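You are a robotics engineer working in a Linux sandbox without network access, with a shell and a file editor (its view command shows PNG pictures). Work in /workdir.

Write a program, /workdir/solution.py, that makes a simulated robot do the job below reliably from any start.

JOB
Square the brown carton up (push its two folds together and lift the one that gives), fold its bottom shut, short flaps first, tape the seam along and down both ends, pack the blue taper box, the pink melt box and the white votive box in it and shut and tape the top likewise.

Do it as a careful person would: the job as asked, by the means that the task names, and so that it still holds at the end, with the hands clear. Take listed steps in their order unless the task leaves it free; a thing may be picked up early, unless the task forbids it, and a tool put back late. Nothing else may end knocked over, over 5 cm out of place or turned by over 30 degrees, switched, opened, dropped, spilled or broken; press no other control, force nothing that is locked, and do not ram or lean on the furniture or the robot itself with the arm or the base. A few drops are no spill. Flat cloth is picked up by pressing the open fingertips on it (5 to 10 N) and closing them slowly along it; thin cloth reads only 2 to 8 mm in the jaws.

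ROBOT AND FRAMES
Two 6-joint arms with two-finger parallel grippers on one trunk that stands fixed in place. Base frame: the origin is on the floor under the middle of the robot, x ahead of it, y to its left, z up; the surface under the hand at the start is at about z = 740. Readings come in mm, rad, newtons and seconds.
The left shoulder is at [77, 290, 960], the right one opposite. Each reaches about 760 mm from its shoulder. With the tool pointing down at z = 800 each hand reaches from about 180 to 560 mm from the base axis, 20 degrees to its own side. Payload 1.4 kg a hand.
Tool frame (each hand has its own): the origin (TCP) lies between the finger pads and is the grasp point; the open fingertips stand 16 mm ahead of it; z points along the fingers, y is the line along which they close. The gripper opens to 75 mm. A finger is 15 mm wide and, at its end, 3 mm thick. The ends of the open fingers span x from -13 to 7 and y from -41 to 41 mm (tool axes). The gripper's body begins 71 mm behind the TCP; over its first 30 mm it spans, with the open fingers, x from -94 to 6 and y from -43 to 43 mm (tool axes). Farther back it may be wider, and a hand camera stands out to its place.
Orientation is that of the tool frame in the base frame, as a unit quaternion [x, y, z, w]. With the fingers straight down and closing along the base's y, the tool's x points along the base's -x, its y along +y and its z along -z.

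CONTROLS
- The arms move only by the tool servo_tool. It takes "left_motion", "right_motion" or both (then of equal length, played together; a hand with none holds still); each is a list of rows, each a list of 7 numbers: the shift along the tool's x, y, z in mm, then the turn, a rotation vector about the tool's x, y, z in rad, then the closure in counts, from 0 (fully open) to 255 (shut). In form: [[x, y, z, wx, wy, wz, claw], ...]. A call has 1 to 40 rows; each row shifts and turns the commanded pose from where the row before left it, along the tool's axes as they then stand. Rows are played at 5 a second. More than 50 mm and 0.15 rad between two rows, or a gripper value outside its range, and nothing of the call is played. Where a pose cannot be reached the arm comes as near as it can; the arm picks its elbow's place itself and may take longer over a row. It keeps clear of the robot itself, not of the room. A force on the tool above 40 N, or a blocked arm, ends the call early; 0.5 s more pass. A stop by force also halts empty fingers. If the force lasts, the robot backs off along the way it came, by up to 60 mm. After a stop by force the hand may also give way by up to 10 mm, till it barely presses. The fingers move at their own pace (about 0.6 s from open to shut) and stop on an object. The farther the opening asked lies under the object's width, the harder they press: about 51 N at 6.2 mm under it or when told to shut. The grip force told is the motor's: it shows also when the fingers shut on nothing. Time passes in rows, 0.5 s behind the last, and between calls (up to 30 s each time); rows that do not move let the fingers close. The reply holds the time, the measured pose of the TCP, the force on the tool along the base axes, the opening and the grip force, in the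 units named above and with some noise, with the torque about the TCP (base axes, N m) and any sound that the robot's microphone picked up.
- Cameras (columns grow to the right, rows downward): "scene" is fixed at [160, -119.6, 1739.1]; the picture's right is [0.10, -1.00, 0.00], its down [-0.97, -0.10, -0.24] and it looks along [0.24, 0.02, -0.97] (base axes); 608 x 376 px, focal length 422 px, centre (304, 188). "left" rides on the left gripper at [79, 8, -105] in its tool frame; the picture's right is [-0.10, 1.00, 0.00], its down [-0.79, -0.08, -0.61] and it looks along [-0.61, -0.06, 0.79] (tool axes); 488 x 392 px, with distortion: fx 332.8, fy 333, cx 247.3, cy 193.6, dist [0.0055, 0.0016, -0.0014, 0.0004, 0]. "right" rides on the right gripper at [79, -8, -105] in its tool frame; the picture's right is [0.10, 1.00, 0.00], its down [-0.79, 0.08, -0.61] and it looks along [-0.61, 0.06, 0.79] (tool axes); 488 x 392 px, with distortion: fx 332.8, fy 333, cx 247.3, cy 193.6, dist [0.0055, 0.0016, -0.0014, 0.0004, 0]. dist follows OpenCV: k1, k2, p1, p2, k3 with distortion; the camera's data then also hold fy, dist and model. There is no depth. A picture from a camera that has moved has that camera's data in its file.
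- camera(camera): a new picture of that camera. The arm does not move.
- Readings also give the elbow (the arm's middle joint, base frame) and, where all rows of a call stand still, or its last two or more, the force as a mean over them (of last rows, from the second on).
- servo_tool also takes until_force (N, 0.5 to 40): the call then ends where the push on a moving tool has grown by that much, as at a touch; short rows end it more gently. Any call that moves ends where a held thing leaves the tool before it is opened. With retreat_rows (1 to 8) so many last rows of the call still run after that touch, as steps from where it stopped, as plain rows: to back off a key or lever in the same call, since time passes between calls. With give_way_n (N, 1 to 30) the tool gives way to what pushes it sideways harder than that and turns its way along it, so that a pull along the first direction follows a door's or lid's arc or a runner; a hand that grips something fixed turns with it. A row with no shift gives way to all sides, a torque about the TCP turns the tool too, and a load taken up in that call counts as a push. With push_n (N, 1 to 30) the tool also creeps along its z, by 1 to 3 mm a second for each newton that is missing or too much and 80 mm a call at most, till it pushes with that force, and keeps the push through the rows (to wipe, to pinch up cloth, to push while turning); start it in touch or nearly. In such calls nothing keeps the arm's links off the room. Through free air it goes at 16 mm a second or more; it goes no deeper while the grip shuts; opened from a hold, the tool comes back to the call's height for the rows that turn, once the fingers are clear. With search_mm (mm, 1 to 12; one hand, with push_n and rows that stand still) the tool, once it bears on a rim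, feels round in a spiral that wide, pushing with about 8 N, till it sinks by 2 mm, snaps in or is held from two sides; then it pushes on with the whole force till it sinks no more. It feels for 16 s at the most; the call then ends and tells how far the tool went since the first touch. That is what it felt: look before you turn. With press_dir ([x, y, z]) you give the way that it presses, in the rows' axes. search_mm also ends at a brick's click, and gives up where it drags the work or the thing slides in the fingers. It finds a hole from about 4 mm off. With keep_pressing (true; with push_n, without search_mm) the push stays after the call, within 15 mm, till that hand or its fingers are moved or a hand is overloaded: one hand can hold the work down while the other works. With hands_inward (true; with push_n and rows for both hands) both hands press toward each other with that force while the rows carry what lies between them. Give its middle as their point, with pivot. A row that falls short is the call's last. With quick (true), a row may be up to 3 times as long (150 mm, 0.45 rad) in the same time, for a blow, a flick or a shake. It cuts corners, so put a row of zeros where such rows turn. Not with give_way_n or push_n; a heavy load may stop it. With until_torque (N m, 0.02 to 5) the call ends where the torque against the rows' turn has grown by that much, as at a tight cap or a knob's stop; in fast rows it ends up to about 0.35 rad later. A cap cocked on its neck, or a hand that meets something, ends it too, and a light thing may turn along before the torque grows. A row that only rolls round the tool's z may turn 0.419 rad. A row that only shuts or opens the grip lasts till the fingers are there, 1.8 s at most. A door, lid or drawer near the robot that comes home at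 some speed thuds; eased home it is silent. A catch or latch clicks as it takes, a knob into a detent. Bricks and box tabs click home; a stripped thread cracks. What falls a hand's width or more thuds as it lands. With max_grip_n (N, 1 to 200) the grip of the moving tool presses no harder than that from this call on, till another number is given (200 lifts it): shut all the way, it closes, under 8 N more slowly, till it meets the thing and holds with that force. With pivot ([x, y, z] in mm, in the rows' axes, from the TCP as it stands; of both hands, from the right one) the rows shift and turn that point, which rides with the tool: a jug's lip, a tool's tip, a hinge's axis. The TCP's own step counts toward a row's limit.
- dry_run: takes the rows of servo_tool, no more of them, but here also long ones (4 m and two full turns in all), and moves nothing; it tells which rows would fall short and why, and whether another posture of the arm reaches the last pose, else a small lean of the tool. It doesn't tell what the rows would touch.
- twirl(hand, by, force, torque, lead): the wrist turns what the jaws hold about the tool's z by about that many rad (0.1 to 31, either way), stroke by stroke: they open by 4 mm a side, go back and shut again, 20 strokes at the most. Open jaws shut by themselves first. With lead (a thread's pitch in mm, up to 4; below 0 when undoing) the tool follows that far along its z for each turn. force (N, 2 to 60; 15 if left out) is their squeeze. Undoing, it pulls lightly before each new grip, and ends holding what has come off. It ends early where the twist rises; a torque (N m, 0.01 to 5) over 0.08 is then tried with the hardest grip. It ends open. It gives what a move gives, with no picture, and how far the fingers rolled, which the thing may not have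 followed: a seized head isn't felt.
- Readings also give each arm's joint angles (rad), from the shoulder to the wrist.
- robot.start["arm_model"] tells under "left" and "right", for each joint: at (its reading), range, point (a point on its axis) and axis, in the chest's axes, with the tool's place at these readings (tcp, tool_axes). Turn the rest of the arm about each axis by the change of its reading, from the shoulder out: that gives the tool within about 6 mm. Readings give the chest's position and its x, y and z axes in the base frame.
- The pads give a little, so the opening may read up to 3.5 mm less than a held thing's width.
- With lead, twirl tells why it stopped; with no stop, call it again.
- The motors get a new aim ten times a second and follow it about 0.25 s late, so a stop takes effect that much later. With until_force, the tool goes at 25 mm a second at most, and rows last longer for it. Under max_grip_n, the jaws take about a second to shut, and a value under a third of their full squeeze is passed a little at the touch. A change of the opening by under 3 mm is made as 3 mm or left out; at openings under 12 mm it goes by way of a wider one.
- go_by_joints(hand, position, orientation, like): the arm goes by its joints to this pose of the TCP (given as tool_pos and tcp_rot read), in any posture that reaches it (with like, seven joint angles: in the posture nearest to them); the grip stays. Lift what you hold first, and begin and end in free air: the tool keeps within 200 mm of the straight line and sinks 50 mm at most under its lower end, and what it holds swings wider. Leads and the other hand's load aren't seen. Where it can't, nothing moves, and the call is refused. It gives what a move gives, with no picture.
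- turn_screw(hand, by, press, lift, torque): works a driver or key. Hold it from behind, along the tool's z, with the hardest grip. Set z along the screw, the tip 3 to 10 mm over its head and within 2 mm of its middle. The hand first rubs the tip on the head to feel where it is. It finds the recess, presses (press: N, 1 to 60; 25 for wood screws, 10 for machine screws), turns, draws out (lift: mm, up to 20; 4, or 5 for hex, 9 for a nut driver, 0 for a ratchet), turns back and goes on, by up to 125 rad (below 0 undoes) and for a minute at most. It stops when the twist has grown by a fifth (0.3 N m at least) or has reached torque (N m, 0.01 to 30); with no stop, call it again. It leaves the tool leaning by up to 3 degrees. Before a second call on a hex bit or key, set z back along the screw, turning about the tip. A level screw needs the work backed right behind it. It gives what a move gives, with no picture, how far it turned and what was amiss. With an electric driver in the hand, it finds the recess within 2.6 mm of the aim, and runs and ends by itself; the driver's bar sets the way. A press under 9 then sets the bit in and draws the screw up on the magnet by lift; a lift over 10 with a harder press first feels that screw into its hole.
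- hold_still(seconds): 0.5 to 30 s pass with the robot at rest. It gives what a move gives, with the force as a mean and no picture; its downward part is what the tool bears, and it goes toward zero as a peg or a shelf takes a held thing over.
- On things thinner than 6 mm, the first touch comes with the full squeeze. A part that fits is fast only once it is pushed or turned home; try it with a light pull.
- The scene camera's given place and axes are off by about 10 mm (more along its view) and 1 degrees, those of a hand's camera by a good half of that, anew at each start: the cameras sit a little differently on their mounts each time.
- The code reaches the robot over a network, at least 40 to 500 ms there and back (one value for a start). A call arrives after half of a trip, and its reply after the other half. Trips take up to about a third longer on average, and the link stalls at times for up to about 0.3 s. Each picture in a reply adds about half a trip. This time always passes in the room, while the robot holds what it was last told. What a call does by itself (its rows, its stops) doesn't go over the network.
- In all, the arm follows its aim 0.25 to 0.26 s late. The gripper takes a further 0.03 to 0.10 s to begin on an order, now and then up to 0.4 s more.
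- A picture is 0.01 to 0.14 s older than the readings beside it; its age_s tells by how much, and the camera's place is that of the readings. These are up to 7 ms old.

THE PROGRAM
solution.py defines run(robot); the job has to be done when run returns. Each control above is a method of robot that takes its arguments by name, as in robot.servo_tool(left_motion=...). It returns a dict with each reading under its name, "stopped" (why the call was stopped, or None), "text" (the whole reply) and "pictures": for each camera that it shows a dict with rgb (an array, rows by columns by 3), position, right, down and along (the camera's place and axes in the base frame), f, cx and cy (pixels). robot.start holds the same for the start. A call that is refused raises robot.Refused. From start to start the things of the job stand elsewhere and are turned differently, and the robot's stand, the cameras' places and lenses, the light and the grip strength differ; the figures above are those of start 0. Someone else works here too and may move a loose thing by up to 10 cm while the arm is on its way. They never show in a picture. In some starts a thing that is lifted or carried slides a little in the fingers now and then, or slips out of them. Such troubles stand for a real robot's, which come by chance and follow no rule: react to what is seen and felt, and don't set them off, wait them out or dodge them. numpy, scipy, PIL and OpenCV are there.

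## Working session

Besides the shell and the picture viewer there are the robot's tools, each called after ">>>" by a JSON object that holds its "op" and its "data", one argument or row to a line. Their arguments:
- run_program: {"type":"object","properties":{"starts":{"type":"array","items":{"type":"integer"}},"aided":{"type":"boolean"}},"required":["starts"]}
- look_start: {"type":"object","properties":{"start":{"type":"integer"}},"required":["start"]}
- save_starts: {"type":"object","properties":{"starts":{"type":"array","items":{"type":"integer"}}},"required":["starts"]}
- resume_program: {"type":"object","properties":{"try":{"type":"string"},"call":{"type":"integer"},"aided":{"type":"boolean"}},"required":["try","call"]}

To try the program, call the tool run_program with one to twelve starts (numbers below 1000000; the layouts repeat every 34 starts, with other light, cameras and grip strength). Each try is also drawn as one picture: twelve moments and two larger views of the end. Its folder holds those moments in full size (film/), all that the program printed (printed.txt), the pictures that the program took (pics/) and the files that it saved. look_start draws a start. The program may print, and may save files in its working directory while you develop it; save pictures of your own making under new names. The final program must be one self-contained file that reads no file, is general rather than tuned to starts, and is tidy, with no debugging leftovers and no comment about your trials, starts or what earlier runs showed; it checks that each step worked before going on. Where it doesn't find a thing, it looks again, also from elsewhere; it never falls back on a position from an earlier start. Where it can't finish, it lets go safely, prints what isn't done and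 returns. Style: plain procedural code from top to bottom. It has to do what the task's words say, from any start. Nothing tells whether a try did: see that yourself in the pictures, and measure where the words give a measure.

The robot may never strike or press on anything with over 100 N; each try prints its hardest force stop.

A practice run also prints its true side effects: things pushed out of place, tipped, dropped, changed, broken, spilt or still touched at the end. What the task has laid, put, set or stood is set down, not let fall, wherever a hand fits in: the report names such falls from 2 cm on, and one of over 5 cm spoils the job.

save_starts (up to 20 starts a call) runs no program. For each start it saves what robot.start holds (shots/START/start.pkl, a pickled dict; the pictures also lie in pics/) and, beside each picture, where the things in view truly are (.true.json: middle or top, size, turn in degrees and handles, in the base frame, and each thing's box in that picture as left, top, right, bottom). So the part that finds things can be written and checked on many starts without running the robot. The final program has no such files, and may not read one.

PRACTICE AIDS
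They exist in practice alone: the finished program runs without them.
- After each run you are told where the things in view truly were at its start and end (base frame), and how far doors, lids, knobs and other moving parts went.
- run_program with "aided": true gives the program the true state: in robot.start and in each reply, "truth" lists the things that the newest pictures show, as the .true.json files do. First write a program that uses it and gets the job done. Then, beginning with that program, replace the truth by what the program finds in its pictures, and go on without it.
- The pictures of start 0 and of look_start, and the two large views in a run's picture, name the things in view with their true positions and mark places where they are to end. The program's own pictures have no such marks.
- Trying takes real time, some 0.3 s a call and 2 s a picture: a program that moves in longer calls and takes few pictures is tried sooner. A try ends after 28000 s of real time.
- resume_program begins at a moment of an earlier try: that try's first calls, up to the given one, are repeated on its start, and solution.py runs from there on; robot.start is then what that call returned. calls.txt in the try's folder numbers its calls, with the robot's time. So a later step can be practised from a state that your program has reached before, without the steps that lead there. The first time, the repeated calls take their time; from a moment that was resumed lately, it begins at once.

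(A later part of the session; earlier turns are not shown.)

>>> {"op": "run_program", "data": {
  "starts": [200,201,202,203,204,205,206,207,208,209,210,211]
}}

```text
start 200: the program ran to its end; ended at 1352 s after 499 calls; force stops 0; side effects: none; picture: runs/102_start200/film.png
truly, at the start (base frame, mm): brown carton middle [387.0, -157.0, 742.0], turned -92.0 degrees; blue taper box middle [449.0, 135.0, 753.0], turned -15.0 degrees; brown carton inside top [342.0, -156.0, 818.0], turned -92.0 degrees; pink melt box middle [346.0, 11.0, 757.0], turned -172.0 degrees; white votive box middle [541.0, 23.0, 760.0], turned 160.0 degrees; brown carton front bottom flap middle [298.0, -154.0, 742.0], turned to 0.0 degrees (shut 90.0, open 0.0); brown carton back bottom flap middle [293.0, -304.0, 751.0], turned to 0.0 degrees (shut 90.0, open 0.0); brown carton left bottom flap middle [303.0, -124.0, 748.0], turned to 0.0 degrees (shut 90.0, open 0.0); concrete candle trough middle [478.0, 490.0, 763.0], turned -90.0 degrees; brown carton back wall middle [381.0, -307.0, 751.0], turned to 178.0 degrees (shut 90.0, open 0.0); brown carton left wall middle [388.0, -127.0, 748.0], turned to 2.0 degrees (shut 90.0, open 0.0); pink wax bloom middle [398.0, 294.0, 766.0], turned 95.0 degrees; brown carton front top flap middle [476.0, -161.0, 742.0], turned to 0.0 degrees (shut 90.0, open 0.0); brown carton left top flap middle [473.0, -130.0, 748.0], turned to 0.0 degrees (shut 90.0, open 0.0); brown carton back top flap middle [470.0, -310.0, 751.0], turned to 0.0 degrees (shut 90.0, open 0.0); yellow wax bloom middle [398.0, 686.0, 766.0], turned -53.0 degrees
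truly, at the end (base frame, mm): brown carton middle [353.0, 36.0, 792.0], turned 49.0 degrees; blue taper box middle [409.0, -15.0, 760.0], turned -130.0 degrees; brown carton inside top [411.0, -14.0, 748.0], turned 49.0 degrees; pink melt box middle [373.0, -33.0, 790.0], turned 140.0 degrees; white votive box middle [314.0, 231.0, 760.0], turned 89.0 degrees
truly, parts that move: brown carton front bottom flap turns from 90 (shut) to 0 (open) degrees: 0 at the start, -0.2 to 90.3 on the way, 90.2 at the end; brown carton back bottom flap turns from 90 (shut) to 0 (open) degrees: 0 at the start, -17.3 to 90.4 on the way, 89.9 at the end; brown carton left bottom flap turns from 90 (shut) to 0 (open) degrees: 0 at the start, 0 to 160.3 on the way, 89.9 at the end; brown carton back wall turns from 90 (shut) to 0 (open) degrees: 178 at the start, 45 to 178 on the way, 92.6 at the end; brown carton left wall turns from 90 (shut) to 0 (open) degrees: 2 at the start, 2 to 135.1 on the way, 87.4 at the end; brown carton front top flap turns from 90 (shut) to 0 (open) degrees: 0 at the start, -3.5 to 7.2 on the way, 0.1 at the end; brown carton left top flap turns from 90 (shut) to 0 (open) degrees: 0 at the start, -0.8 to 0.1 on the way, -0.8 at the end; brown carton back top flap turns from 90 (shut) to 0 (open) degrees: 0 at the start, -2.3 to 4.2 on the way, -0.3 at the end
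At 355 s, could not square the carton up: the carton did not stay open.
At 1195 s, could not pack the white box: a move fell short.
At 1234 s, could not pack the white box: a move fell short.
At 1272 s, could not pack the white box: a move fell short.
At 1310 s, could not pack the white box: a move fell short.
Not done: pack the white box; turn the carton round; fold the near short top flap; crease that flap; make room for the far flap; fold the far short top flap; crease that flap; fold the far long top flap; flatten that flap; fold the near long top flap; tape the top; put the tape gun back; get the hands clear.

start 201: the program ran to its end; ended at 1471 s after 630 calls; force stops 0; side effects: none; picture: runs/102_start201/film.png
truly, at the start (base frame, mm): brown carton middle [337.0, -21.0, 742.0], turned -83.0 degrees; blue taper box middle [388.0, 248.0, 753.0], turned -7.0 degrees; brown carton inside top [293.0, -26.0, 818.0], turned -83.0 degrees; pink melt box middle [490.0, 130.0, 757.0], turned -2.0 degrees; white votive box middle [623.0, 120.0, 760.0], turned 107.0 degrees; brown carton left bottom flap middle [249.0, -1.0, 748.0], turned to 0.0 degrees (shut 90.0, open 0.0); brown carton front bottom flap middle [249.0, -32.0, 742.0], turned to 0.0 degrees (shut 90.0, open 0.0); purple wax rosette middle [398.0, 336.0, 766.0], turned 132.0 degrees; brown carton left wall middle [333.0, 9.0, 748.0], turned to 2.0 degrees (shut 90.0, open 0.0); brown carton back bottom flap middle [268.0, -181.0, 751.0], turned to 0.0 degrees (shut 90.0, open 0.0); brown carton back wall middle [356.0, -169.0, 751.0], turned to 178.0 degrees (shut 90.0, open 0.0); teal wax rosette middle [458.0, 336.0, 766.0], turned -154.0 degrees; pink wax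 bloom middle [398.0, 394.0, 766.0], turned 95.0 degrees; brown carton right bottom flap middle [276.0, -210.0, 744.0], turned to -0.0 degrees (shut 90.0, open 0.0); brown carton right wall middle [360.0, -199.0, 744.0], turned to 2.0 degrees (shut 90.0, open 0.0); brown carton left top flap middle [418.0, 20.0, 748.0], turned to 0.0 degrees (shut 90.0, open 0.0)
truly, at the end (base frame, mm): brown carton middle [358.0, 23.0, 793.0], turned 51.0 degrees; blue taper box middle [425.0, -26.0, 760.0], turned -129.0 degrees; pink melt box middle [301.0, 432.0, 766.0], turned 77.0 degrees; white votive box middle [306.0, 290.0, 760.0], turned 91.0 degrees
truly, parts that move: brown carton left bottom flap turns from 90 (shut) to 0 (open) degrees: 0 at the start, -0.3 to 157.3 on the way, 89.9 at the end; brown carton front bottom flap turns from 90 (shut) to 0 (open) degrees: 0 at the start, -0.3 to 90.3 on the way, 90.2 at the end; brown carton left wall turns from 90 (shut) to 0 (open) degrees: 2 at the start, 2 to 135 on the way, 87.4 at the end; brown carton back bottom flap turns from 90 (shut) to 0 (open) degrees: 0 at the start, -15.5 to 90.3 on the way, 89.9 at the end; brown carton back wall turns from 90 (shut) to 0 (open) degrees: 178 at the start, 45 to 178 on the way, 92.6 at the end; brown carton right bottom flap turns from 90 (shut) to 0 (open) degrees: -0 at the start, -0 to 159.5 on the way, 89.9 at the end; brown carton right wall turns from 90 (shut) to 0 (open) degrees: 2 at the start, 2 to 135 on the way, 87.4 at the end; brown carton left top flap turns from 90 (shut) to 0 (open) degrees: 0 at the start, -1.3 to 0 on the way, -1.3 at the end
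At 1131 s, could not pack the pink box: the pink box could not be picked up.
At 1233 s, could not pack the pink box: the pink box could not be picked up.
At 1334 s, could not pack the pink box: the pink box could not be picked up.
At 1437 s, could not pack the pink box: the pink box could not be picked up.
Not done: pack the pink box; pack the white box; turn the carton round; fold the near short top flap; crease that flap; make room for the far flap; fold the far short top flap; crease that flap; fold the far long top flap; flatten that flap; fold the near long top flap; tape the top; put the tape gun back; get the hands clear.

start 202: the program ran to its end; ended at 1908 s after 802 calls; force stops 0; side effects: none; picture: runs/102_start202/film.png
truly, at the start (base frame, mm): blue taper box middle [458.0, 126.0, 753.0], turned -12.0 degrees; brown carton inside top [512.0, -174.0, 818.0], turned -104.0 degrees; pink melt box middle [662.0, 111.0, 757.0], turned -25.0 degrees; white votive box middle [484.0, 9.0, 760.0], turned -19.0 degrees; concrete candle trough middle [528.0, 490.0, 763.0], turned -90.0 degrees; brown carton back bottom flap middle [432.0, -308.0, 751.0], turned to 0.0 degrees (shut 90.0, open 0.0); pink wax bloom middle [448.0, 294.0, 766.0], turned 95.0 degrees; yellow wax bloom middle [448.0, 686.0, 766.0], turned -53.0 degrees; brown carton front bottom flap middle [469.0, -163.0, 742.0], turned to 0.0 degrees (shut 90.0, open 0.0); brown carton left bottom flap middle [480.0, -134.0, 748.0], turned to 0.0 degrees (shut 90.0, open 0.0); wooden tube wick middle [508.0, 686.0, 771.0], turned -90.0 degrees; purple wax rosette middle [448.0, 236.0, 766.0], turned 132.0 degrees; brown carton back wall middle [518.0, -330.0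, 751.0], turned to 178.0 degrees (shut 90.0, open 0.0); orange wax rosette middle [448.0, 744.0, 766.0], turned -90.0 degrees; plant board middle [508.0, 265.0, 750.0], turned -90.0 degrees; brown carton left wall middle [563.0, -155.0, 748.0], turned to 2.0 degrees (shut 90.0, open 0.0)
truly, at the end (base frame, mm): brown carton middle [412.0, -156.0, 792.0], turned 142.0 degrees; white votive box middle [424.0, -52.0, 793.0], turned 52.0 degrees
truly, parts that move: brown carton back bottom flap turns from 90 (shut) to 0 (open) degrees: 0 at the start, -18 to 90.4 on the way, 90 at the end; brown carton front bottom flap turns from 90 (shut) to 0 (open) degrees: 0 at the start, -0.2 to 90.3 on the way, 90 at the end; brown carton left bottom flap turns from 90 (shut) to 0 (open) degrees: 0 at the start, 0 to 160.8 on the way, 89.7 at the end; brown carton back wall turns from 90 (shut) to 0 (open) degrees: 178 at the start, 45 to 178 on the way, 92.6 at the end; brown carton left wall turns from 90 (shut) to 0 (open) degrees: 2 at the start, 2 to 135.1 on the way, 87.4 at the end; brown carton left top flap turns from 90 (shut) to 0 (open) degrees: 0 at the start, -1.6 to 159.4 on the way, 90 at the end; brown carton front top flap turns from 90 (shut) to 0 (open) degrees: 0 at the start, -13.4 to 90.3 on the way, 90.2 at the end; brown carton back top flap turns from 90 (shut) to 0 (open) degrees: 0 at the start, -3.1 to 90.3 on the way, 90.3 at the end
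At 1475 s, could not tape the top: stopped in row 7 (right hand): the held thing left the tool; the commanded pose is now the measured one.
At 1568 s, could not tape the top: the tape did not stick.
At 1724 s, could not tape the top: the tape did not run in one piece.
The carton is packed and taped shut.

start 203: the program ran to its end; ended at 1600 s after 631 calls; force stops 0; side effects: none; picture: runs/102_start203/film.png
truly, at the start (base frame, mm): brown carton middle [484.0, -196.0, 742.0], turned -89.0 degrees; blue taper box middle [374.0, 78.0, 753.0], turned -159.0 degrees; brown carton inside top [440.0, -196.0, 818.0], turned -89.0 degrees; pink melt box middle [342.0, -35.0, 757.0], turned 18.0 degrees; white votive box middle [543.0, 4.0, 760.0], turned 152.0 degrees; brown carton front bottom flap middle [395.0, -197.0, 742.0], turned to 0.0 degrees (shut 90.0, open 0.0); brown carton back bottom flap middle [397.0, -347.0, 751.0], turned to 0.0 degrees (shut 90.0, open 0.0); brown carton left bottom flap middle [399.0, -167.0, 748.0], turned to 0.0 degrees (shut 90.0, open 0.0); purple wax rosette middle [398.0, 186.0, 766.0], turned 132.0 degrees; teal wax rosette middle [458.0, 186.0, 766.0], turned -154.0 degrees; brown carton back wall middle [486.0, -346.0, 751.0], turned to 178.0 degrees (shut 90.0, open 0.0); brown carton left wall middle [484.0, -166.0, 748.0], turned to 2.0 degrees (shut 90.0, open 0.0); pink wax bloom middle [398.0, 244.0, 766.0], turned 95.0 degrees; plant board middle [458.0, 215.0, 750.0], turned -90.0 degrees; tall wax cactus middle [518.0, 215.0, 782.0], turned -117.0 degrees; brown carton front top flap middle [573.0, -195.0, 742.0], turned to 0.0 degrees (shut 90.0, open 0.0)
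truly, at the end (base frame, mm): brown carton middle [414.0, -152.0, 792.0], turned 143.0 degrees; white votive box middle [393.0, -47.0, 793.0], turned -130.0 degrees
truly, parts that move: brown carton front bottom flap turns from 90 (shut) to 0 (open) degrees: 0 at the start, -0.2 to 90.4 on the way, 90 at the end; brown carton back bottom flap turns from 90 (shut) to 0 (open) degrees: 0 at the start, -16.4 to 90.4 on the way, 90 at the end; brown carton left bottom flap turns from 90 (shut) to 0 (open) degrees: 0 at the start, 0 to 160.5 on the way, 89.7 at the end; brown carton back wall turns from 90 (shut) to 0 (open) degrees: 178 at the start, 45 to 178 on the way, 92.5 at the end; brown carton left wall turns from 90 (shut) to 0 (open) degrees: 2 at the start, 2 to 135.1 on the way, 87.5 at the end; brown carton front top flap turns from 90 (shut) to 0 (open) degrees: 0 at the start, -14.4 to 90.3 on the way, 90.2 at the end; brown carton left top flap turns from 90 (shut) to 0 (open) degrees: 0 at the start, -1.3 to 150 on the way, 90 at the end; brown carton back top flap turns from 90 (shut) to 0 (open) degrees: 0 at the start, -2.3 to 90.3 on the way, 90.3 at the end
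The carton is packed and taped shut.

start 204: the program ran to its end; ended at 1558 s after 659 calls; force stops 0; side effects: none; picture: runs/102_start204/film.png
truly, at the start (base frame, mm): brown carton middle [378.0, -105.0, 742.0], turned -90.0 degrees; blue taper box middle [374.0, 208.0, 753.0], turned 2.0 degrees; brown carton inside top [333.0, -105.0, 818.0], turned -90.0 degrees; pink melt box middle [308.0, 113.0, 757.0], turned 13.0 degrees; white votive box middle [562.0, 83.0, 760.0], turned 116.0 degrees; purple wax rosette middle [348.0, 286.0, 766.0], turned 132.0 degrees; brown carton left bottom flap middle [293.0, -75.0, 748.0], turned to 0.0 degrees (shut 90.0, open 0.0); brown carton front bottom flap middle [289.0, -105.0, 742.0], turned to 0.0 degrees (shut 90.0, open 0.0); brown carton back bottom flap middle [289.0, -255.0, 751.0], turned to 0.0 degrees (shut 90.0, open 0.0); teal wax rosette middle [408.0, 286.0, 766.0], turned -154.0 degrees; brown carton left wall middle [378.0, -75.0, 748.0], turned to 2.0 degrees (shut 90.0, open 0.0); brown carton back wall middle [378.0, -255.0, 751.0], turned to 178.0 degrees (shut 90.0, open 0.0); pink wax bloom middle [348.0, 344.0, 766.0], turned 95.0 degrees; plant board middle [408.0, 315.0, 750.0], turned -90.0 degrees; tall wax cactus middle [468.0, 315.0, 782.0], turned -117.0 degrees; brown carton left top flap middle [463.0, -75.0, 748.0], turned to 0.0 degrees (shut 90.0, open 0.0)
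truly, at the end (base frame, mm): brown carton middle [404.0, -154.0, 792.0], turned 144.0 degrees; white votive box middle [401.0, -48.0, 793.0], turned -142.0 degrees
truly, parts that move: brown carton left bottom flap turns from 90 (shut) to 0 (open) degrees: 0 at the start, 0 to 156.2 on the way, 89.7 at the end; brown carton front bottom flap turns from 90 (shut) to 0 (open) degrees: 0 at the start, -0.1 to 90.3 on the way, 90 at the end; brown carton back bottom flap turns from 90 (shut) to 0 (open) degrees: 0 at the start, -14.4 to 90.3 on the way, 90 at the end; brown carton left wall turns from 90 (shut) to 0 (open) degrees: 2 at the start, 2 to 135.1 on the way, 88.6 at the end; brown carton back wall turns from 90 (shut) to 0 (open) degrees: 178 at the start, 45 to 178 on the way, 91.4 at the end; brown carton left top flap turns from 90 (shut) to 0 (open) degrees: 0 at the start, -1.4 to 149.7 on the way, 90 at the end; brown carton front top flap turns from 90 (shut) to 0 (open) degrees: 0 at the start, -8.4 to 90.3 on the way, 90.2 at the end; brown carton back top flap turns from 90 (shut) to 0 (open) degrees: 0 at the start, -2.3 to 90.3 on the way, 90.3 at the end
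At 318 s, could not square the carton up: the carton did not stay open.
At 954 s, could not pack the blue box: stopped in row 6 (left hand): the held thing left the tool; the commanded pose is now the measured one.
The carton is packed and taped shut.

start 205: the program ran to its end; ended at 1688 s after 721 calls; force stops 0; side effects: none; picture: runs/102_start205/film.png
truly, at the start (base frame, mm): brown carton middle [354.0, -190.0, 742.0], turned -69.0 degrees; blue taper box middle [305.0, 115.0, 753.0], turned -13.0 degrees; brown carton inside top [312.0, -206.0, 818.0], turned -69.0 degrees; pink melt box middle [280.0, -3.0, 757.0], turned 1.0 degrees; white votive box middle [475.0, 58.0, 760.0], turned -121.0 degrees; brown carton front bottom flap middle [271.0, -221.0, 742.0], turned to 0.0 degrees (shut 90.0, open 0.0); brown carton left bottom flap middle [263.0, -192.0, 748.0], turned to 0.0 degrees (shut 90.0, open 0.0); brown carton back bottom flap middle [324.0, -362.0, 751.0], turned to 0.0 degrees (shut 90.0, open 0.0); brown carton left wall middle [343.0, -162.0, 748.0], turned to 2.0 degrees (shut 90.0, open 0.0); brown carton back wall middle [407.0, -330.0, 751.0], turned to 178.0 degrees (shut 90.0, open 0.0); purple wax rosette middle [348.0, 236.0, 766.0], turned 132.0 degrees; brown carton left top flap middle [422.0, -131.0, 748.0], turned to 0.0 degrees (shut 90.0, open 0.0); teal wax rosette middle [408.0, 236.0, 766.0], turned -154.0 degrees; brown carton front top flap middle [437.0, -158.0, 742.0], turned to 0.0 degrees (shut 90.0, open 0.0); brown carton back top flap middle [490.0, -298.0, 751.0], turned to 0.0 degrees (shut 90.0, open 0.0); pink wax bloom middle [348.0, 294.0, 766.0], turned 95.0 degrees
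truly, at the end (base frame, mm): brown carton middle [410.0, -149.0, 792.0], turned 141.0 degrees; white votive box middle [399.0, -45.0, 793.0], turned -137.0 degrees
truly, parts that move: brown carton front bottom flap turns from 90 (shut) to 0 (open) degrees: 0 at the start, -0.1 to 90.3 on the way, 90 at the end; brown carton left bottom flap turns from 90 (shut) to 0 (open) degrees: 0 at the start, 0 to 159.9 on the way, 89.7 at the end; brown carton back bottom flap turns from 90 (shut) to 0 (open) degrees: 0 at the start, -14.8 to 90.3 on the way, 90 at the end; brown carton left wall turns from 90 (shut) to 0 (open) degrees: 2 at the start, 2 to 135.1 on the way, 88.8 at the end; brown carton back wall turns from 90 (shut) to 0 (open) degrees: 178 at the start, 45 to 178 on the way, 91.2 at the end; brown carton left top flap turns from 90 (shut) to 0 (open) degrees: 0 at the start, -1.4 to 149.7 on the way, 90 at the end; brown carton front top flap turns from 90 (shut) to 0 (open) degrees: 0 at the start, -10.9 to 90.3 on the way, 90.2 at the end; brown carton back top flap turns from 90 (shut) to 0 (open) degrees: 0 at the start, -2.5 to 90.3 on the way, 90.3 at the end
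At 143 s, could not put a box aside: stopped in row 6 (left hand): the held thing left the tool; the commanded pose is now the measured one.
At 334 s, could not square the carton up: the carton did not stay open.
At 1066 s, could not pack the white box: the left hand has lost its load.
At 1101 s, could not pack the white box: the left hand has lost its load.
At 1507 s, could not tape the top: the tape did not stick.
The carton is packed and taped shut.

start 206: the program ran to its end; ended at 1261 s after 514 calls; force stops 0; side effects: none; picture: runs/102_start206/film.png
truly, at the start (base frame, mm): brown carton middle [551.0, -178.0, 742.0], turned -100.0 degrees; blue taper box middle [456.0, 144.0, 753.0], turned 178.0 degrees; brown carton inside top [507.0, -171.0, 818.0], turned -100.0 degrees; pink melt box middle [389.0, 23.0, 757.0], turned -169.0 degrees; white votive box middle [641.0, 47.0, 760.0], turned -28.0 degrees; purple wax rosette middle [448.0, 236.0, 766.0], turned 132.0 degrees; pink wax bloom middle [448.0, 294.0, 766.0], turned 95.0 degrees; teal wax rosette middle [508.0, 236.0, 766.0], turned -154.0 degrees; brown carton front bottom flap middle [463.0, -164.0, 742.0], turned to 0.0 degrees (shut 90.0, open 0.0); brown carton left bottom flap middle [472.0, -135.0, 748.0], turned to 0.0 degrees (shut 90.0, open 0.0); plant board middle [508.0, 265.0, 750.0], turned -90.0 degrees; brown carton back bottom flap middle [438.0, -311.0, 751.0], turned to 0.0 degrees (shut 90.0, open 0.0); tall wax cactus middle [568.0, 265.0, 782.0], turned -117.0 degrees; brown carton right bottom flap middle [437.0, -342.0, 744.0], turned to -0.0 degrees (shut 90.0, open 0.0); brown carton left wall middle [556.0, -149.0, 748.0], turned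 to 2.0 degrees (shut 90.0, open 0.0); brown carton back wall middle [526.0, -326.0, 751.0], turned to 178.0 degrees (shut 90.0, open 0.0)
truly, at the end (base frame, mm): brown carton middle [359.0, 27.0, 792.0], turned 50.0 degrees; blue taper box middle [346.0, 518.0, 753.0], turned -72.0 degrees; pink melt box middle [362.0, 380.0, 757.0], turned -88.0 degrees; white votive box middle [362.0, 220.0, 760.0], turned -90.0 degrees
truly, parts that move: brown carton front bottom flap turns from 90 (shut) to 0 (open) degrees: 0 at the start, -0.2 to 90.3 on the way, 90.2 at the end; brown carton left bottom flap turns from 90 (shut) to 0 (open) degrees: 0 at the start, 0 to 158.3 on the way, 89.9 at the end; brown carton back bottom flap turns from 90 (shut) to 0 (open) degrees: 0 at the start, -17.9 to 90.3 on the way, 89.9 at the end; brown carton right bottom flap turns from 90 (shut) to 0 (open) degrees: -0 at the start, -0 to 159.5 on the way, 89.9 at the end; brown carton left wall turns from 90 (shut) to 0 (open) degrees: 2 at the start, 2 to 135.1 on the way, 87.4 at the end; brown carton back wall turns from 90 (shut) to 0 (open) degrees: 178 at the start, 45 to 178 on the way, 92.6 at the end; brown carton right wall turns from 90 (shut) to 0 (open) degrees: 2 at the start, 2 to 135.1 on the way, 87.4 at the end; brown carton back top flap turns from 90 (shut) to 0 (open) degrees: 0 at the start, -3 to 5.8 on the way, 1.2 at the end
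At 1067 s, could not pack the blue box: stopped in row 4 (left hand): the held thing left the tool; the commanded pose is now the measured one.
At 1129 s, could not pack the blue box: stopped in row 4 (left hand): the held thing left the tool; the commanded pose is now the measured one.
At 1186 s, could not pack the blue box: stopped in row 4 (left hand): the held thing left the tool; the commanded pose is now the measured one.
At 1226 s, could not pack the blue box: stopped in row 3 (left hand): the held thing left the tool; the commanded pose is now the measured one.
Not done: pack the blue box; pack the pink box; pack the white box; turn the carton round; fold the near short top flap; crease that flap; make room for the far flap; fold the far short top flap; crease that flap; fold the far long top flap; flatten that flap; fold the near long top flap; tape the top; put the tape gun back; get the hands clear.

start 207: the program ran to its end; ended at 1488 s after 613 calls; force stops 0; side effects: none; picture: runs/102_start207/film.png
truly, at the start (base frame, mm): brown carton middle [453.0, -145.0, 742.0], turned -78.0 degrees; blue taper box middle [377.0, 168.0, 753.0], turned -171.0 degrees; brown carton inside top [409.0, -155.0, 818.0], turned -78.0 degrees; pink melt box middle [490.0, 57.0, 757.0], turned -9.0 degrees; white votive box middle [612.0, 90.0, 760.0], turned -90.0 degrees; brown carton back bottom flap middle [397.0, -311.0, 751.0], turned to 0.0 degrees (shut 90.0, open 0.0); brown carton front bottom flap middle [366.0, -164.0, 742.0], turned to 0.0 degrees (shut 90.0, open 0.0); brown carton left bottom flap middle [363.0, -134.0, 748.0], turned to 0.0 degrees (shut 90.0, open 0.0); brown carton back wall middle [484.0, -292.0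, 751.0], turned to 178.0 degrees (shut 90.0, open 0.0); brown carton left wall middle [447.0, -116.0, 748.0], turned to 2.0 degrees (shut 90.0, open 0.0); purple wax rosette middle [398.0, 286.0, 766.0], turned 132.0 degrees; teal wax rosette middle [458.0, 286.0, 766.0], turned -154.0 degrees; brown carton back top flap middle [571.0, -274.0, 751.0], turned to 0.0 degrees (shut 90.0, open 0.0); brown carton front top flap middle [540.0, -127.0, 742.0], turned to 0.0 degrees (shut 90.0, open 0.0); brown carton left top flap middle [530.0, -98.0, 748.0], turned to 0.0 degrees (shut 90.0, open 0.0); pink wax bloom middle [398.0, 344.0, 766.0], turned 95.0 degrees
truly, at the end (base frame, mm): brown carton middle [404.0, -165.0, 792.0], turned 142.0 degrees; white votive box middle [398.0, -53.0, 793.0], turned 42.0 degrees
truly, parts that move: brown carton back bottom flap turns from 90 (shut) to 0 (open) degrees: 0 at the start, -16.6 to 90.5 on the way, 90 at the end; brown carton front bottom flap turns from 90 (shut) to 0 (open) degrees: 0 at the start, -0.2 to 90.4 on the way, 90 at the end; brown carton left bottom flap turns from 90 (shut) to 0 (open) degrees: 0 at the start, 0 to 163.5 on the way, 89.7 at the end; brown carton back wall turns from 90 (shut) to 0 (open) degrees: 178 at the start, 45 to 178 on the way, 92.5 at the end; brown carton left wall turns from 90 (shut) to 0 (open) degrees: 2 at the start, 2 to 135.1 on the way, 87.5 at the end; brown carton back top flap turns from 90 (shut) to 0 (open) degrees: 0 at the start, -2.6 to 90.3 on the way, 90.3 at the end; brown carton front top flap turns from 90 (shut) to 0 (open) degrees: 0 at the start, -9.4 to 90.3 on the way, 90.2 at the end; brown carton left top flap turns from 90 (shut) to 0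 (open) degrees: 0 at the start, -1.3 to 150 on the way, 90 at the end
The carton is packed and taped shut.

start 208: the program ran to its end; ended at 1756 s after 717 calls; force stops 0; side effects: none; picture: runs/102_start208/film.png
truly, at the start (base frame, mm): blue taper box middle [479.0, 277.0, 753.0], turned -178.0 degrees; brown carton inside top [468.0, -84.0, 818.0], turned -83.0 degrees; pink melt box middle [455.0, 144.0, 757.0], turned -8.0 degrees; white votive box middle [728.0, 294.0, 760.0], turned 58.0 degrees; brown carton front bottom flap middle [424.0, -89.0, 742.0], turned to 0.0 degrees (shut 90.0, open 0.0); brown carton left bottom flap middle [425.0, -59.0, 748.0], turned to 0.0 degrees (shut 90.0, open 0.0); brown carton back bottom flap middle [442.0, -238.0, 751.0], turned to 0.0 degrees (shut 90.0, open 0.0); brown carton right bottom flap middle [449.0, -267.0, 744.0], turned to -0.0 degrees (shut 90.0, open 0.0); brown carton left wall middle [509.0, -49.0, 748.0], turned to 2.0 degrees (shut 90.0, open 0.0); brown carton back wall middle [530.0, -228.0, 751.0], turned to 178.0 degrees (shut 90.0, open 0.0); pink wax bloom middle [498.0, 444.0, 766.0], turned 95.0 degrees; purple wax rosette middle [498.0, 386.0, 766.0], turned 132.0 degrees; brown carton left top flap middle [593.0, -39.0, 748.0], turned to 0.0 degrees (shut 90.0, open 0.0); brown carton front top flap middle [601.0, -68.0, 742.0], turned to 0.0 degrees (shut 90.0, open 0.0); brown carton back top flap middle [618.0, -217.0, 751.0], turned to 0.0 degrees (shut 90.0, open 0.0); teal wax rosette middle [558.0, 386.0, 766.0], turned -154.0 degrees
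truly, at the end (base frame, mm): brown carton middle [437.0, -145.0, 792.0], turned 146.0 degrees; white votive box middle [408.0, -41.0, 791.0], turned 58.0 degrees
truly, parts that move: brown carton front bottom flap turns from 90 (shut) to 0 (open) degrees: 0 at the start, -0.2 to 90.4 on the way, 90 at the end; brown carton left bottom flap turns from 90 (shut) to 0 (open) degrees: 0 at the start, 0 to 160.2 on the way, 89.7 at the end; brown carton back bottom flap turns from 90 (shut) to 0 (open) degrees: 0 at the start, -14.4 to 90.5 on the way, 90 at the end; brown carton right bottom flap turns from 90 (shut) to 0 (open) degrees: -0 at the start, -0 to 165.2 on the way, 89.7 at the end; brown carton left wall turns from 90 (shut) to 0 (open) degrees: 2 at the start, 2 to 135 on the way, 87.4 at the end; brown carton back wall turns from 90 (shut) to 0 (open) degrees: 178 at the start, 45 to 178 on the way, 92.6 at the end; brown carton left top flap turns from 90 (shut) to 0 (open) degrees: 0 at the start, -1 to 149.7 on the way, 90 at the end; brown carton front top flap turns from 90 (shut) to 0 (open) degrees: 0 at the start, -12.8 to 90.3 on the way, 90.2 at the end
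At 1101 s, could not pack the blue box: stopped in row 4 (left hand): the held thing left the tool; the commanded pose is now the measured one.
The carton is packed and taped shut.

start 209: the program ran to its end; ended at 1862 s after 694 calls; force stops 0; side effects: none; picture: runs/102_start209/film.png
truly, at the start (base frame, mm): brown carton middle [428.0, -58.0, 742.0], turned -73.0 degrees; blue taper box middle [564.0, 310.0, 753.0], turned 2.0 degrees; brown carton inside top [386.0, -71.0, 818.0], turned -73.0 degrees; pink melt box middle [342.0, 209.0, 757.0], turned -169.0 degrees; white votive box middle [554.0, 181.0, 760.0], turned -54.0 degrees; pink wax bloom middle [398.0, 444.0, 766.0], turned 95.0 degrees; purple wax rosette middle [398.0, 386.0, 766.0], turned 132.0 degrees; brown carton left bottom flap middle [338.0, -54.0, 748.0], turned to 0.0 degrees (shut 90.0, open 0.0); brown carton front bottom flap middle [343.0, -84.0, 742.0], turned to 0.0 degrees (shut 90.0, open 0.0); concrete candle trough middle [478.0, 640.0, 763.0], turned -90.0 degrees; plant board middle [458.0, 415.0, 750.0], turned -90.0 degrees; teal wax rosette middle [458.0, 386.0, 766.0], turned -154.0 degrees; tall wax cactus middle [518.0, 415.0, 782.0], turned -117.0 degrees; brown carton left wall middle [419.0, -29.0, 748.0], turned to 2.0 degrees (shut 90.0, open 0.0); brown carton back bottom flap middle [388.0, -227.0, 751.0], turned to 0.0 degrees (shut 90.0, open 0.0); brown carton back wall middle [472.0, -201.0, 751.0], turned to 178.0 degrees (shut 90.0, open 0.0)
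truly, at the end (base frame, mm): brown carton middle [416.0, -145.0, 792.0], turned 142.0 degrees; white votive box middle [409.0, -34.0, 793.0], turned 43.0 degrees
truly, parts that move: brown carton left bottom flap turns from 90 (shut) to 0 (open) degrees: 0 at the start, 0 to 161.8 on the way, 89.7 at the end; brown carton front bottom flap turns from 90 (shut) to 0 (open) degrees: 0 at the start, -0.3 to 90.4 on the way, 90 at the end; brown carton left wall turns from 90 (shut) to 0 (open) degrees: 2 at the start, 2 to 135 on the way, 87.5 at the end; brown carton back bottom flap turns from 90 (shut) to 0 (open) degrees: 0 at the start, -17 to 90.5 on the way, 90 at the end; brown carton back wall turns from 90 (shut) to 0 (open) degrees: 178 at the start, 45 to 178 on the way, 92.5 at the end; brown carton left top flap turns from 90 (shut) to 0 (open) degrees: 0 at the start, -1.3 to 149.8 on the way, 90 at the end; brown carton front top flap turns from 90 (shut) to 0 (open) degrees: 0 at the start, -16.1 to 90.3 on the way, 90.2 at the end; brown carton back top flap turns from 90 (shut) to 0 (open) degrees: 0 at the start, -2.8 to 90.3 on the way, 90.3 at the end
At 1675 s, could not tape the top: the tape did not run in one piece.
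The carton is packed and taped shut.

start 210: the program ran to its end; ended at 1775 s after 732 calls; force stops 1, the hardest at 40 N; side effects: none; picture: runs/102_start210/film.png
truly, at the start (base frame, mm): brown carton middle [478.0, -155.0, 742.0], turned -90.0 degrees; blue taper box middle [448.0, 100.0, 753.0], turned 2.0 degrees; brown carton inside top [433.0, -155.0, 818.0], turned -90.0 degrees; pink melt box middle [423.0, 15.0, 757.0], turned -4.0 degrees; white votive box middle [631.0, 120.0, 760.0], turned 120.0 degrees; purple wax rosette middle [448.0, 236.0, 766.0], turned 132.0 degrees; brown carton left bottom flap middle [393.0, -125.0, 748.0], turned to 0.0 degrees (shut 90.0, open 0.0); brown carton front bottom flap middle [389.0, -155.0, 742.0], turned to 0.0 degrees (shut 90.0, open 0.0); teal wax rosette middle [508.0, 236.0, 766.0], turned -154.0 degrees; pink wax bloom middle [448.0, 294.0, 766.0], turned 95.0 degrees; brown carton back bottom flap middle [389.0, -305.0, 751.0], turned to 0.0 degrees (shut 90.0, open 0.0); plant board middle [508.0, 265.0, 750.0], turned -90.0 degrees; brown carton left wall middle [478.0, -125.0, 748.0], turned to 2.0 degrees (shut 90.0, open 0.0); tall wax cactus middle [568.0, 265.0, 782.0], turned -117.0 degrees; brown carton back wall middle [478.0, -305.0, 751.0], turned to 178.0 degrees (shut 90.0, open 0.0); brown carton left top flap middle [563.0, -125.0, 748.0], turned to 0.0 degrees (shut 90.0, open 0.0)
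truly, at the end (base frame, mm): brown carton middle [418.0, -145.0, 792.0], turned 145.0 degrees; white votive box middle [410.0, -34.0, 793.0], turned -138.0 degrees
truly, parts that move: brown carton left bottom flap turns from 90 (shut) to 0 (open) degrees: 0 at the start, 0 to 161.3 on the way, 89.7 at the end; brown carton front bottom flap turns from 90 (shut) to 0 (open) degrees: 0 at the start, -0.2 to 90.3 on the way, 90 at the end; brown carton back bottom flap turns from 90 (shut) to 0 (open) degrees: 0 at the start, -17.6 to 90.4 on the way, 90 at the end; brown carton left wall turns from 90 (shut) to 0 (open) degrees: 2 at the start, 2 to 133.5 on the way, 87.4 at the end; brown carton back wall turns from 90 (shut) to 0 (open) degrees: 178 at the start, 46.5 to 178 on the way, 92.6 at the end; brown carton left top flap turns from 90 (shut) to 0 (open) degrees: 0 at the start, -1.5 to 149.7 on the way, 90 at the end; brown carton front top flap turns from 90 (shut) to 0 (open) degrees: 0 at the start, -13.5 to 90.3 on the way, 90.2 at the end; brown carton back top flap turns from 90 (shut) to 0 (open) degrees: 0 at the start, -2.4 to 90.3 on the way, 90.3 at the end
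At 139 s, could not put a box aside: the left hand was held up with its load.
At 392 s, could not square the carton up: stopped in row 8 (left hand): the force on the tool passed its limit at 40 N (the readings are from after the stop); the commanded pose is now the measured one.
At 1582 s, could not tape the top: the tape did not run in one piece.
The carton is packed and taped shut.

start 211: the program ran to its end; ended at 1521 s after 652 calls; force stops 0; side effects: none; picture: runs/102_start211/film.png
truly, at the start (base frame, mm): brown carton middle [474.0, -61.0, 742.0], turned -79.0 degrees; blue taper box middle [721.0, 151.0, 753.0], turned -122.0 degrees; brown carton inside top [431.0, -69.0, 818.0], turned -79.0 degrees; pink melt box middle [411.0, 109.0, 757.0], turned 7.0 degrees; white votive box middle [558.0, 176.0, 760.0], turned 142.0 degrees; purple wax rosette middle [448.0, 336.0, 766.0], turned 132.0 degrees; brown carton front bottom flap middle [387.0, -78.0, 742.0], turned to 0.0 degrees (shut 90.0, open 0.0); brown carton left bottom flap middle [385.0, -47.0, 748.0], turned to 0.0 degrees (shut 90.0, open 0.0); brown carton back bottom flap middle [416.0, -225.0, 751.0], turned to 0.0 degrees (shut 90.0, open 0.0); teal wax rosette middle [508.0, 336.0, 766.0], turned -154.0 degrees; pink wax bloom middle [448.0, 394.0, 766.0], turned 95.0 degrees; brown carton left wall middle [469.0, -31.0, 748.0], turned to 2.0 degrees (shut 90.0, open 0.0); plant board middle [508.0, 365.0, 750.0], turned -90.0 degrees; brown carton back wall middle [503.0, -208.0, 751.0], turned to 178.0 degrees (shut 90.0, open 0.0); tall wax cactus middle [568.0, 365.0, 782.0], turned -117.0 degrees; brown carton left top flap middle [552.0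, -15.0, 748.0], turned to 0.0 degrees (shut 90.0, open 0.0)
truly, at the end (base frame, mm): brown carton middle [408.0, -152.0, 792.0], turned 143.0 degrees; white votive box middle [400.0, -40.0, 793.0], turned -137.0 degrees
truly, parts that move: brown carton front bottom flap turns from 90 (shut) to 0 (open) degrees: 0 at the start, -0.2 to 90.4 on the way, 90 at the end; brown carton left bottom flap turns from 90 (shut) to 0 (open) degrees: 0 at the start, -0.2 to 162.8 on the way, 89.7 at the end; brown carton back bottom flap turns from 90 (shut) to 0 (open) degrees: 0 at the start, -16.2 to 90.4 on the way, 90 at the end; brown carton left wall turns from 90 (shut) to 0 (open) degrees: 2 at the start, 2 to 135 on the way, 87.5 at the end; brown carton back wall turns from 90 (shut) to 0 (open) degrees: 178 at the start, 45 to 178 on the way, 92.5 at the end; brown carton left top flap turns from 90 (shut) to 0 (open) degrees: 0 at the start, -1.3 to 149.9 on the way, 90 at the end; brown carton front top flap turns from 90 (shut) to 0 (open) degrees: 0 at the start, -11.1 to 90.3 on the way, 90.2 at the end; brown carton back top flap turns from 90 (shut) to 0 (open) degrees: 0 at the start, -2.3 to 90.3 on the way, 90.3 at the end
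At 692 s, could not tape the bottom: stopped in row 4 (right hand): the held thing left the tool; the commanded pose is now the measured one.
The carton is packed and taped shut.
```

```bash
cd /workdir; ls runs/102_start200; sed -n 1,3p runs/102_start200/calls.txt | cut -c1-400; awk '{print}' runs/102_start200/calls.txt | sed -n 440,475p | cut -c1-260
```

```text
calls.txt
film
film.png
pics
printed.txt
solution.py
1 0.9 s go_by_joints
2 2.0 s go_by_joints
3 6.3 s servo_tool
440 1205.7 s camera
441 1214.2 s servo_tool
442 1214.6 s camera
443 1221.0 s servo_tool
444 1221.3 s camera
445 1227.0 s servo_tool
446 1228.2 s go_by_joints
447 1229.3 s go_by_joints
448 1231.2 s servo_tool
449 1232.4 s go_by_joints
450 1233.5 s go_by_joints
451 1235.2 s servo_tool
452 1236.8 s servo_tool
453 1239.7 s servo_tool
454 1243.6 s servo_tool
455 1244.0 s camera
456 1252.3 s servo_tool
457 1252.7 s camera
458 1259.1 s servo_tool
459 1259.5 s camera
460 1265.2 s servo_tool
461 1266.3 s go_by_joints
462 1267.5 s go_by_joints
463 1269.4 s servo_tool
464 1270.5 s go_by_joints
465 1271.6 s go_by_joints
466 1273.1 s servo_tool
467 1274.7 s servo_tool
468 1277.6 s servo_tool
469 1281.3 s servo_tool
470 1281.8 s camera
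471 1290.3 s servo_tool
472 1290.7 s camera
473 1297.2 s servo_tool
474 1297.6 s camera
475 1303.2 s servo_tool
```

View /workdir/runs/102_start200/film.png

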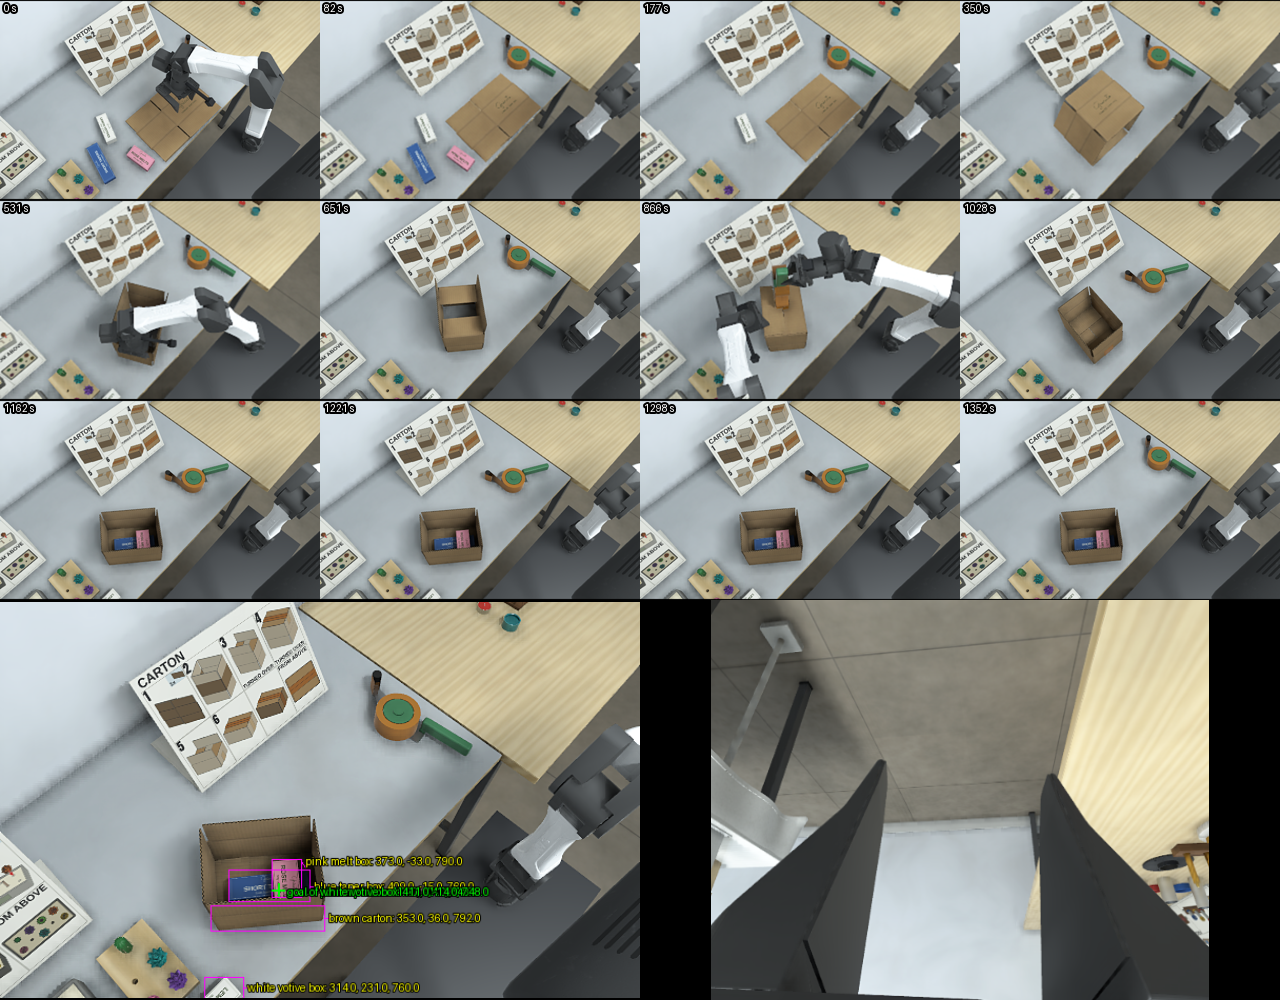

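```bash
cd /workdir; cat src/b_vision3.py; sed -n 1,229p src/b_vision.py | grep -n "def " ; ls runs/102_start200/pics | tail -32 | tr '\n' ' '
```

```text
# ---------------------------------------------------------------- finding things

def find_flat(camera):
    """The flat carton. The slits between its upper flaps lie off its middle, which tells its two ways round apart."""
    def slits(turn):
        grid = heading(turn) * np.arange(-44, -15)[:, None, None] + heading(turn + 90) * np.r_[-115:-60:3, 60:115:3][:, None]
        bright = sample(camera, camera['tint'][..., 0], vec(x, y, TABLE + 9) + grid).mean(axis=1)
        return np.median(bright) - bright.min()

    (x, y, yaw, _), fit = locate(camera, cardboard(camera), lying_shape, (480, -100, -90, 2), 300, range(-90, 90, 6), (2,), 0.5)
    return dict(middle=vec(x, y, TABLE), yaw=wrap(max(yaw, yaw + 180, key=slits)), open=2) if min(fit) > 0.2 else None


def find_lying(camera, flat):
    """The carton on its side, near where it lay, however far it is open."""
    evidence = cardboard(camera)
    fits = [locate(camera, evidence, lying_shape, (*flat['middle'][:2], flat['yaw'], angle), 110, range(-24, 25, 6), (30,), 0.5)
            for angle in (4, 40, 65, 88)]
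    (x, y, yaw, angle), fit = max(fits, key=lambda found: found[1][2] * (abs(found[0][2] - flat['yaw']) < 45))
    return dict(middle=vec(x, y, TABLE), yaw=yaw, open=abs(angle)) if min(fit) > 0.12 else None


def find_box(camera, name, near=(500, 100), reach=400):
    """A box on the table; its yaw points toward the left arm."""
    shape = partial(box_shape, name, low=39 * (name == 'white'))
    evidence = whiteness(camera, level(near)) if name == 'white' else signs(camera, name)
    (x, y, yaw), fit = locate(camera, evidence, shape, (*near[:2], 0), reach, range(0, 180, 10), (), 0.7)
    toward = bearing(shoulder('left') - vec(x, y, 0))
    sure = min(fit) > 0.25 and (name != 'white' or reach < 200 or fit[0] + fit[1] > 1.55)
    return dict(name=name, middle=vec(x, y, TABLE), yaw=toward + wrap(yaw - toward, 180)) if sure else None


def find_gun(camera, near=(500, -300), reach=400):
    """The tape gun. Its hub is round, so some of its handle has to show too."""
    evidence = signs(camera, 'green')
    (x, y, yaw), fit = locate(camera, evidence, gun_shape, (*near[:2], 0), reach, range(0, 360, 10), (), 0.5)
    handle = vec(x, y, TABLE + 40) - heading(yaw + 90) * 27 - heading(yaw) * np.arange(65, 190, 5)[:, None, None]
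    sure = min(fit) > 0.3 and np.mean(sample(camera, evidence, handle) > 0.3) > 0.25
    return dict(name='gun', middle=vec(x, y, TABLE), yaw=wrap(yaw)) if sure else None


def find_standing(camera, carton):
    """The standing carton, near where it is expected and with its flaps as expected, and the share of its top seam under tape."""
    guess = (*carton['middle'][:2], carton['yaw'], carton['shear'], *carton['bends'])
    loose = (carton['give'], *(2 if bend in (0, 90) else 8 for bend in carton['bends']))
    (x, y, yaw, shear, *_), fit = locate(camera, cardboard(camera), partial(standing_shape, carton['rim']),
                                         guess, 120, range(-30, 31, 6), loose, 0.5)
    seam = heading(yaw) * np.arange(-95, 96, 5)[:, None, None] + heading(yaw + 90) * np.arange(-12, 13, 3)[:, None]
    tape = sample(camera, signs(camera, 'orange'), vec(x, y, height_of(carton)) + seam).mean(axis=1) > 0
    return dict(carton, middle=vec(x, y, TABLE), yaw=yaw, shear=shear, tape=tape.mean()) if min(fit) > 0.3 else None


def seek(what, find, hand, spots):
    """Looks for a thing with the scene camera, and then with a hand's camera from above some spots."""
    park()
    found = find(shoot('scene'))
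    for spot in spots:
        if not found:
            out = bearing(level(spot) - shoulder(hand))
            travel(hand, forward(hand, viewpoint(hand, level(spot), 480, heading(out) * 0.35, out + 180))[:2])
            found = find(shoot(hand))
    check(found, 'the %s was not found' % what)
    return found


def other_brown(camera, solids):
    """A mask of what looks like cardboard outside these solids."""
    return widened(np.uint8(signs(camera, 'card', 'orange') > 0), 1) * (1 - widened(outline(camera, solids), 4))


def measure_table(camera, solids):
    """The table's front edge, and where other things than these solids begin on the left."""
    tint = cv2.blur(camera['tint'], (3, 3))
    bare = (np.linalg.norm(tint[..., 1:], axis=-1) < 0.06) & (tint[..., 0] > -0.45) & (tint[..., 0] < 0.2)
    known = camera['shown'] * (1 - widened(outline(camera, solids), 5))
    ground = overhead(camera, np.float32((2 * bare - 1) * known), vec(500, 0, TABLE), 480, 4)['image']
    x, y = np.meshgrid(np.arange(20, 981, 4), np.arange(480, -481, -4))
    rise = np.minimum(ground[:, 3:], -ground[:, :-3]).clip(0).sum(axis=0)
    front = x[0, np.argmax(np.convolve(rise, (1, 2, 1), 'same') * (np.abs(x[0, :-3] - 310) < 150))] + 6
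    taken = cv2.morphologyEx(np.uint8(ground < -0.5), cv2.MORPH_OPEN, np.ones((7, 7))) > 0
    return front, y[taken & (x > front + 60) & (x < front + 290) & (y > 0)].min(initial=480)
5:def shoot(name):
19:def placed(camera, errors):
30:def project(camera, points):
35:def sample(camera, image, points):
40:def overhead(camera, image, middle, half, step):
49:def outline(camera, solids):
58:def widened(mask, pixels):
62:def tones(rgb):
68:def tints(camera):
83:def likeness(tint, wanted, others):
85:    def away(choices):
90:def arms_in(camera):
107:def whiteness(camera, point):
119:def signs(camera, *colours):
125:def cardboard(camera):
130:def locate(camera, evidence, shape, guess, reach, yaws, loose=(), rim=0.0):
135:    def view(at, margin, step):
141:    def pattern(top, at, step):
154:    def fitness(at):
185:def slab(corner, *edges):
189:def box_shape(name, x, y, yaw, low=0, base=TABLE):
195:def lying_shape(x, y, yaw, angle):
206:def standing_shape(rim, x, y, yaw, shear, *bends):
221:def height_of(carton):
225:def gun_shape(x, y, yaw):
461_left.json 461_left.png 463_left.json 463_left.png 465_left.json 465_left.png 467_scene.json 467_scene.png 478_scene.json 478_scene.png 480_left.json 480_left.png 482_scene.json 482_scene.png 493_scene.json 493_scene.png 495_left.json 495_left.png 497_scene.json 497_scene.png 508_scene.json 508_scene.png 510_left.json 510_left.png 512_scene.json 512_scene.png 523_scene.json 523_scene.png 525_right.json 525_right.png 537_scene.json 537_scene.png 
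```

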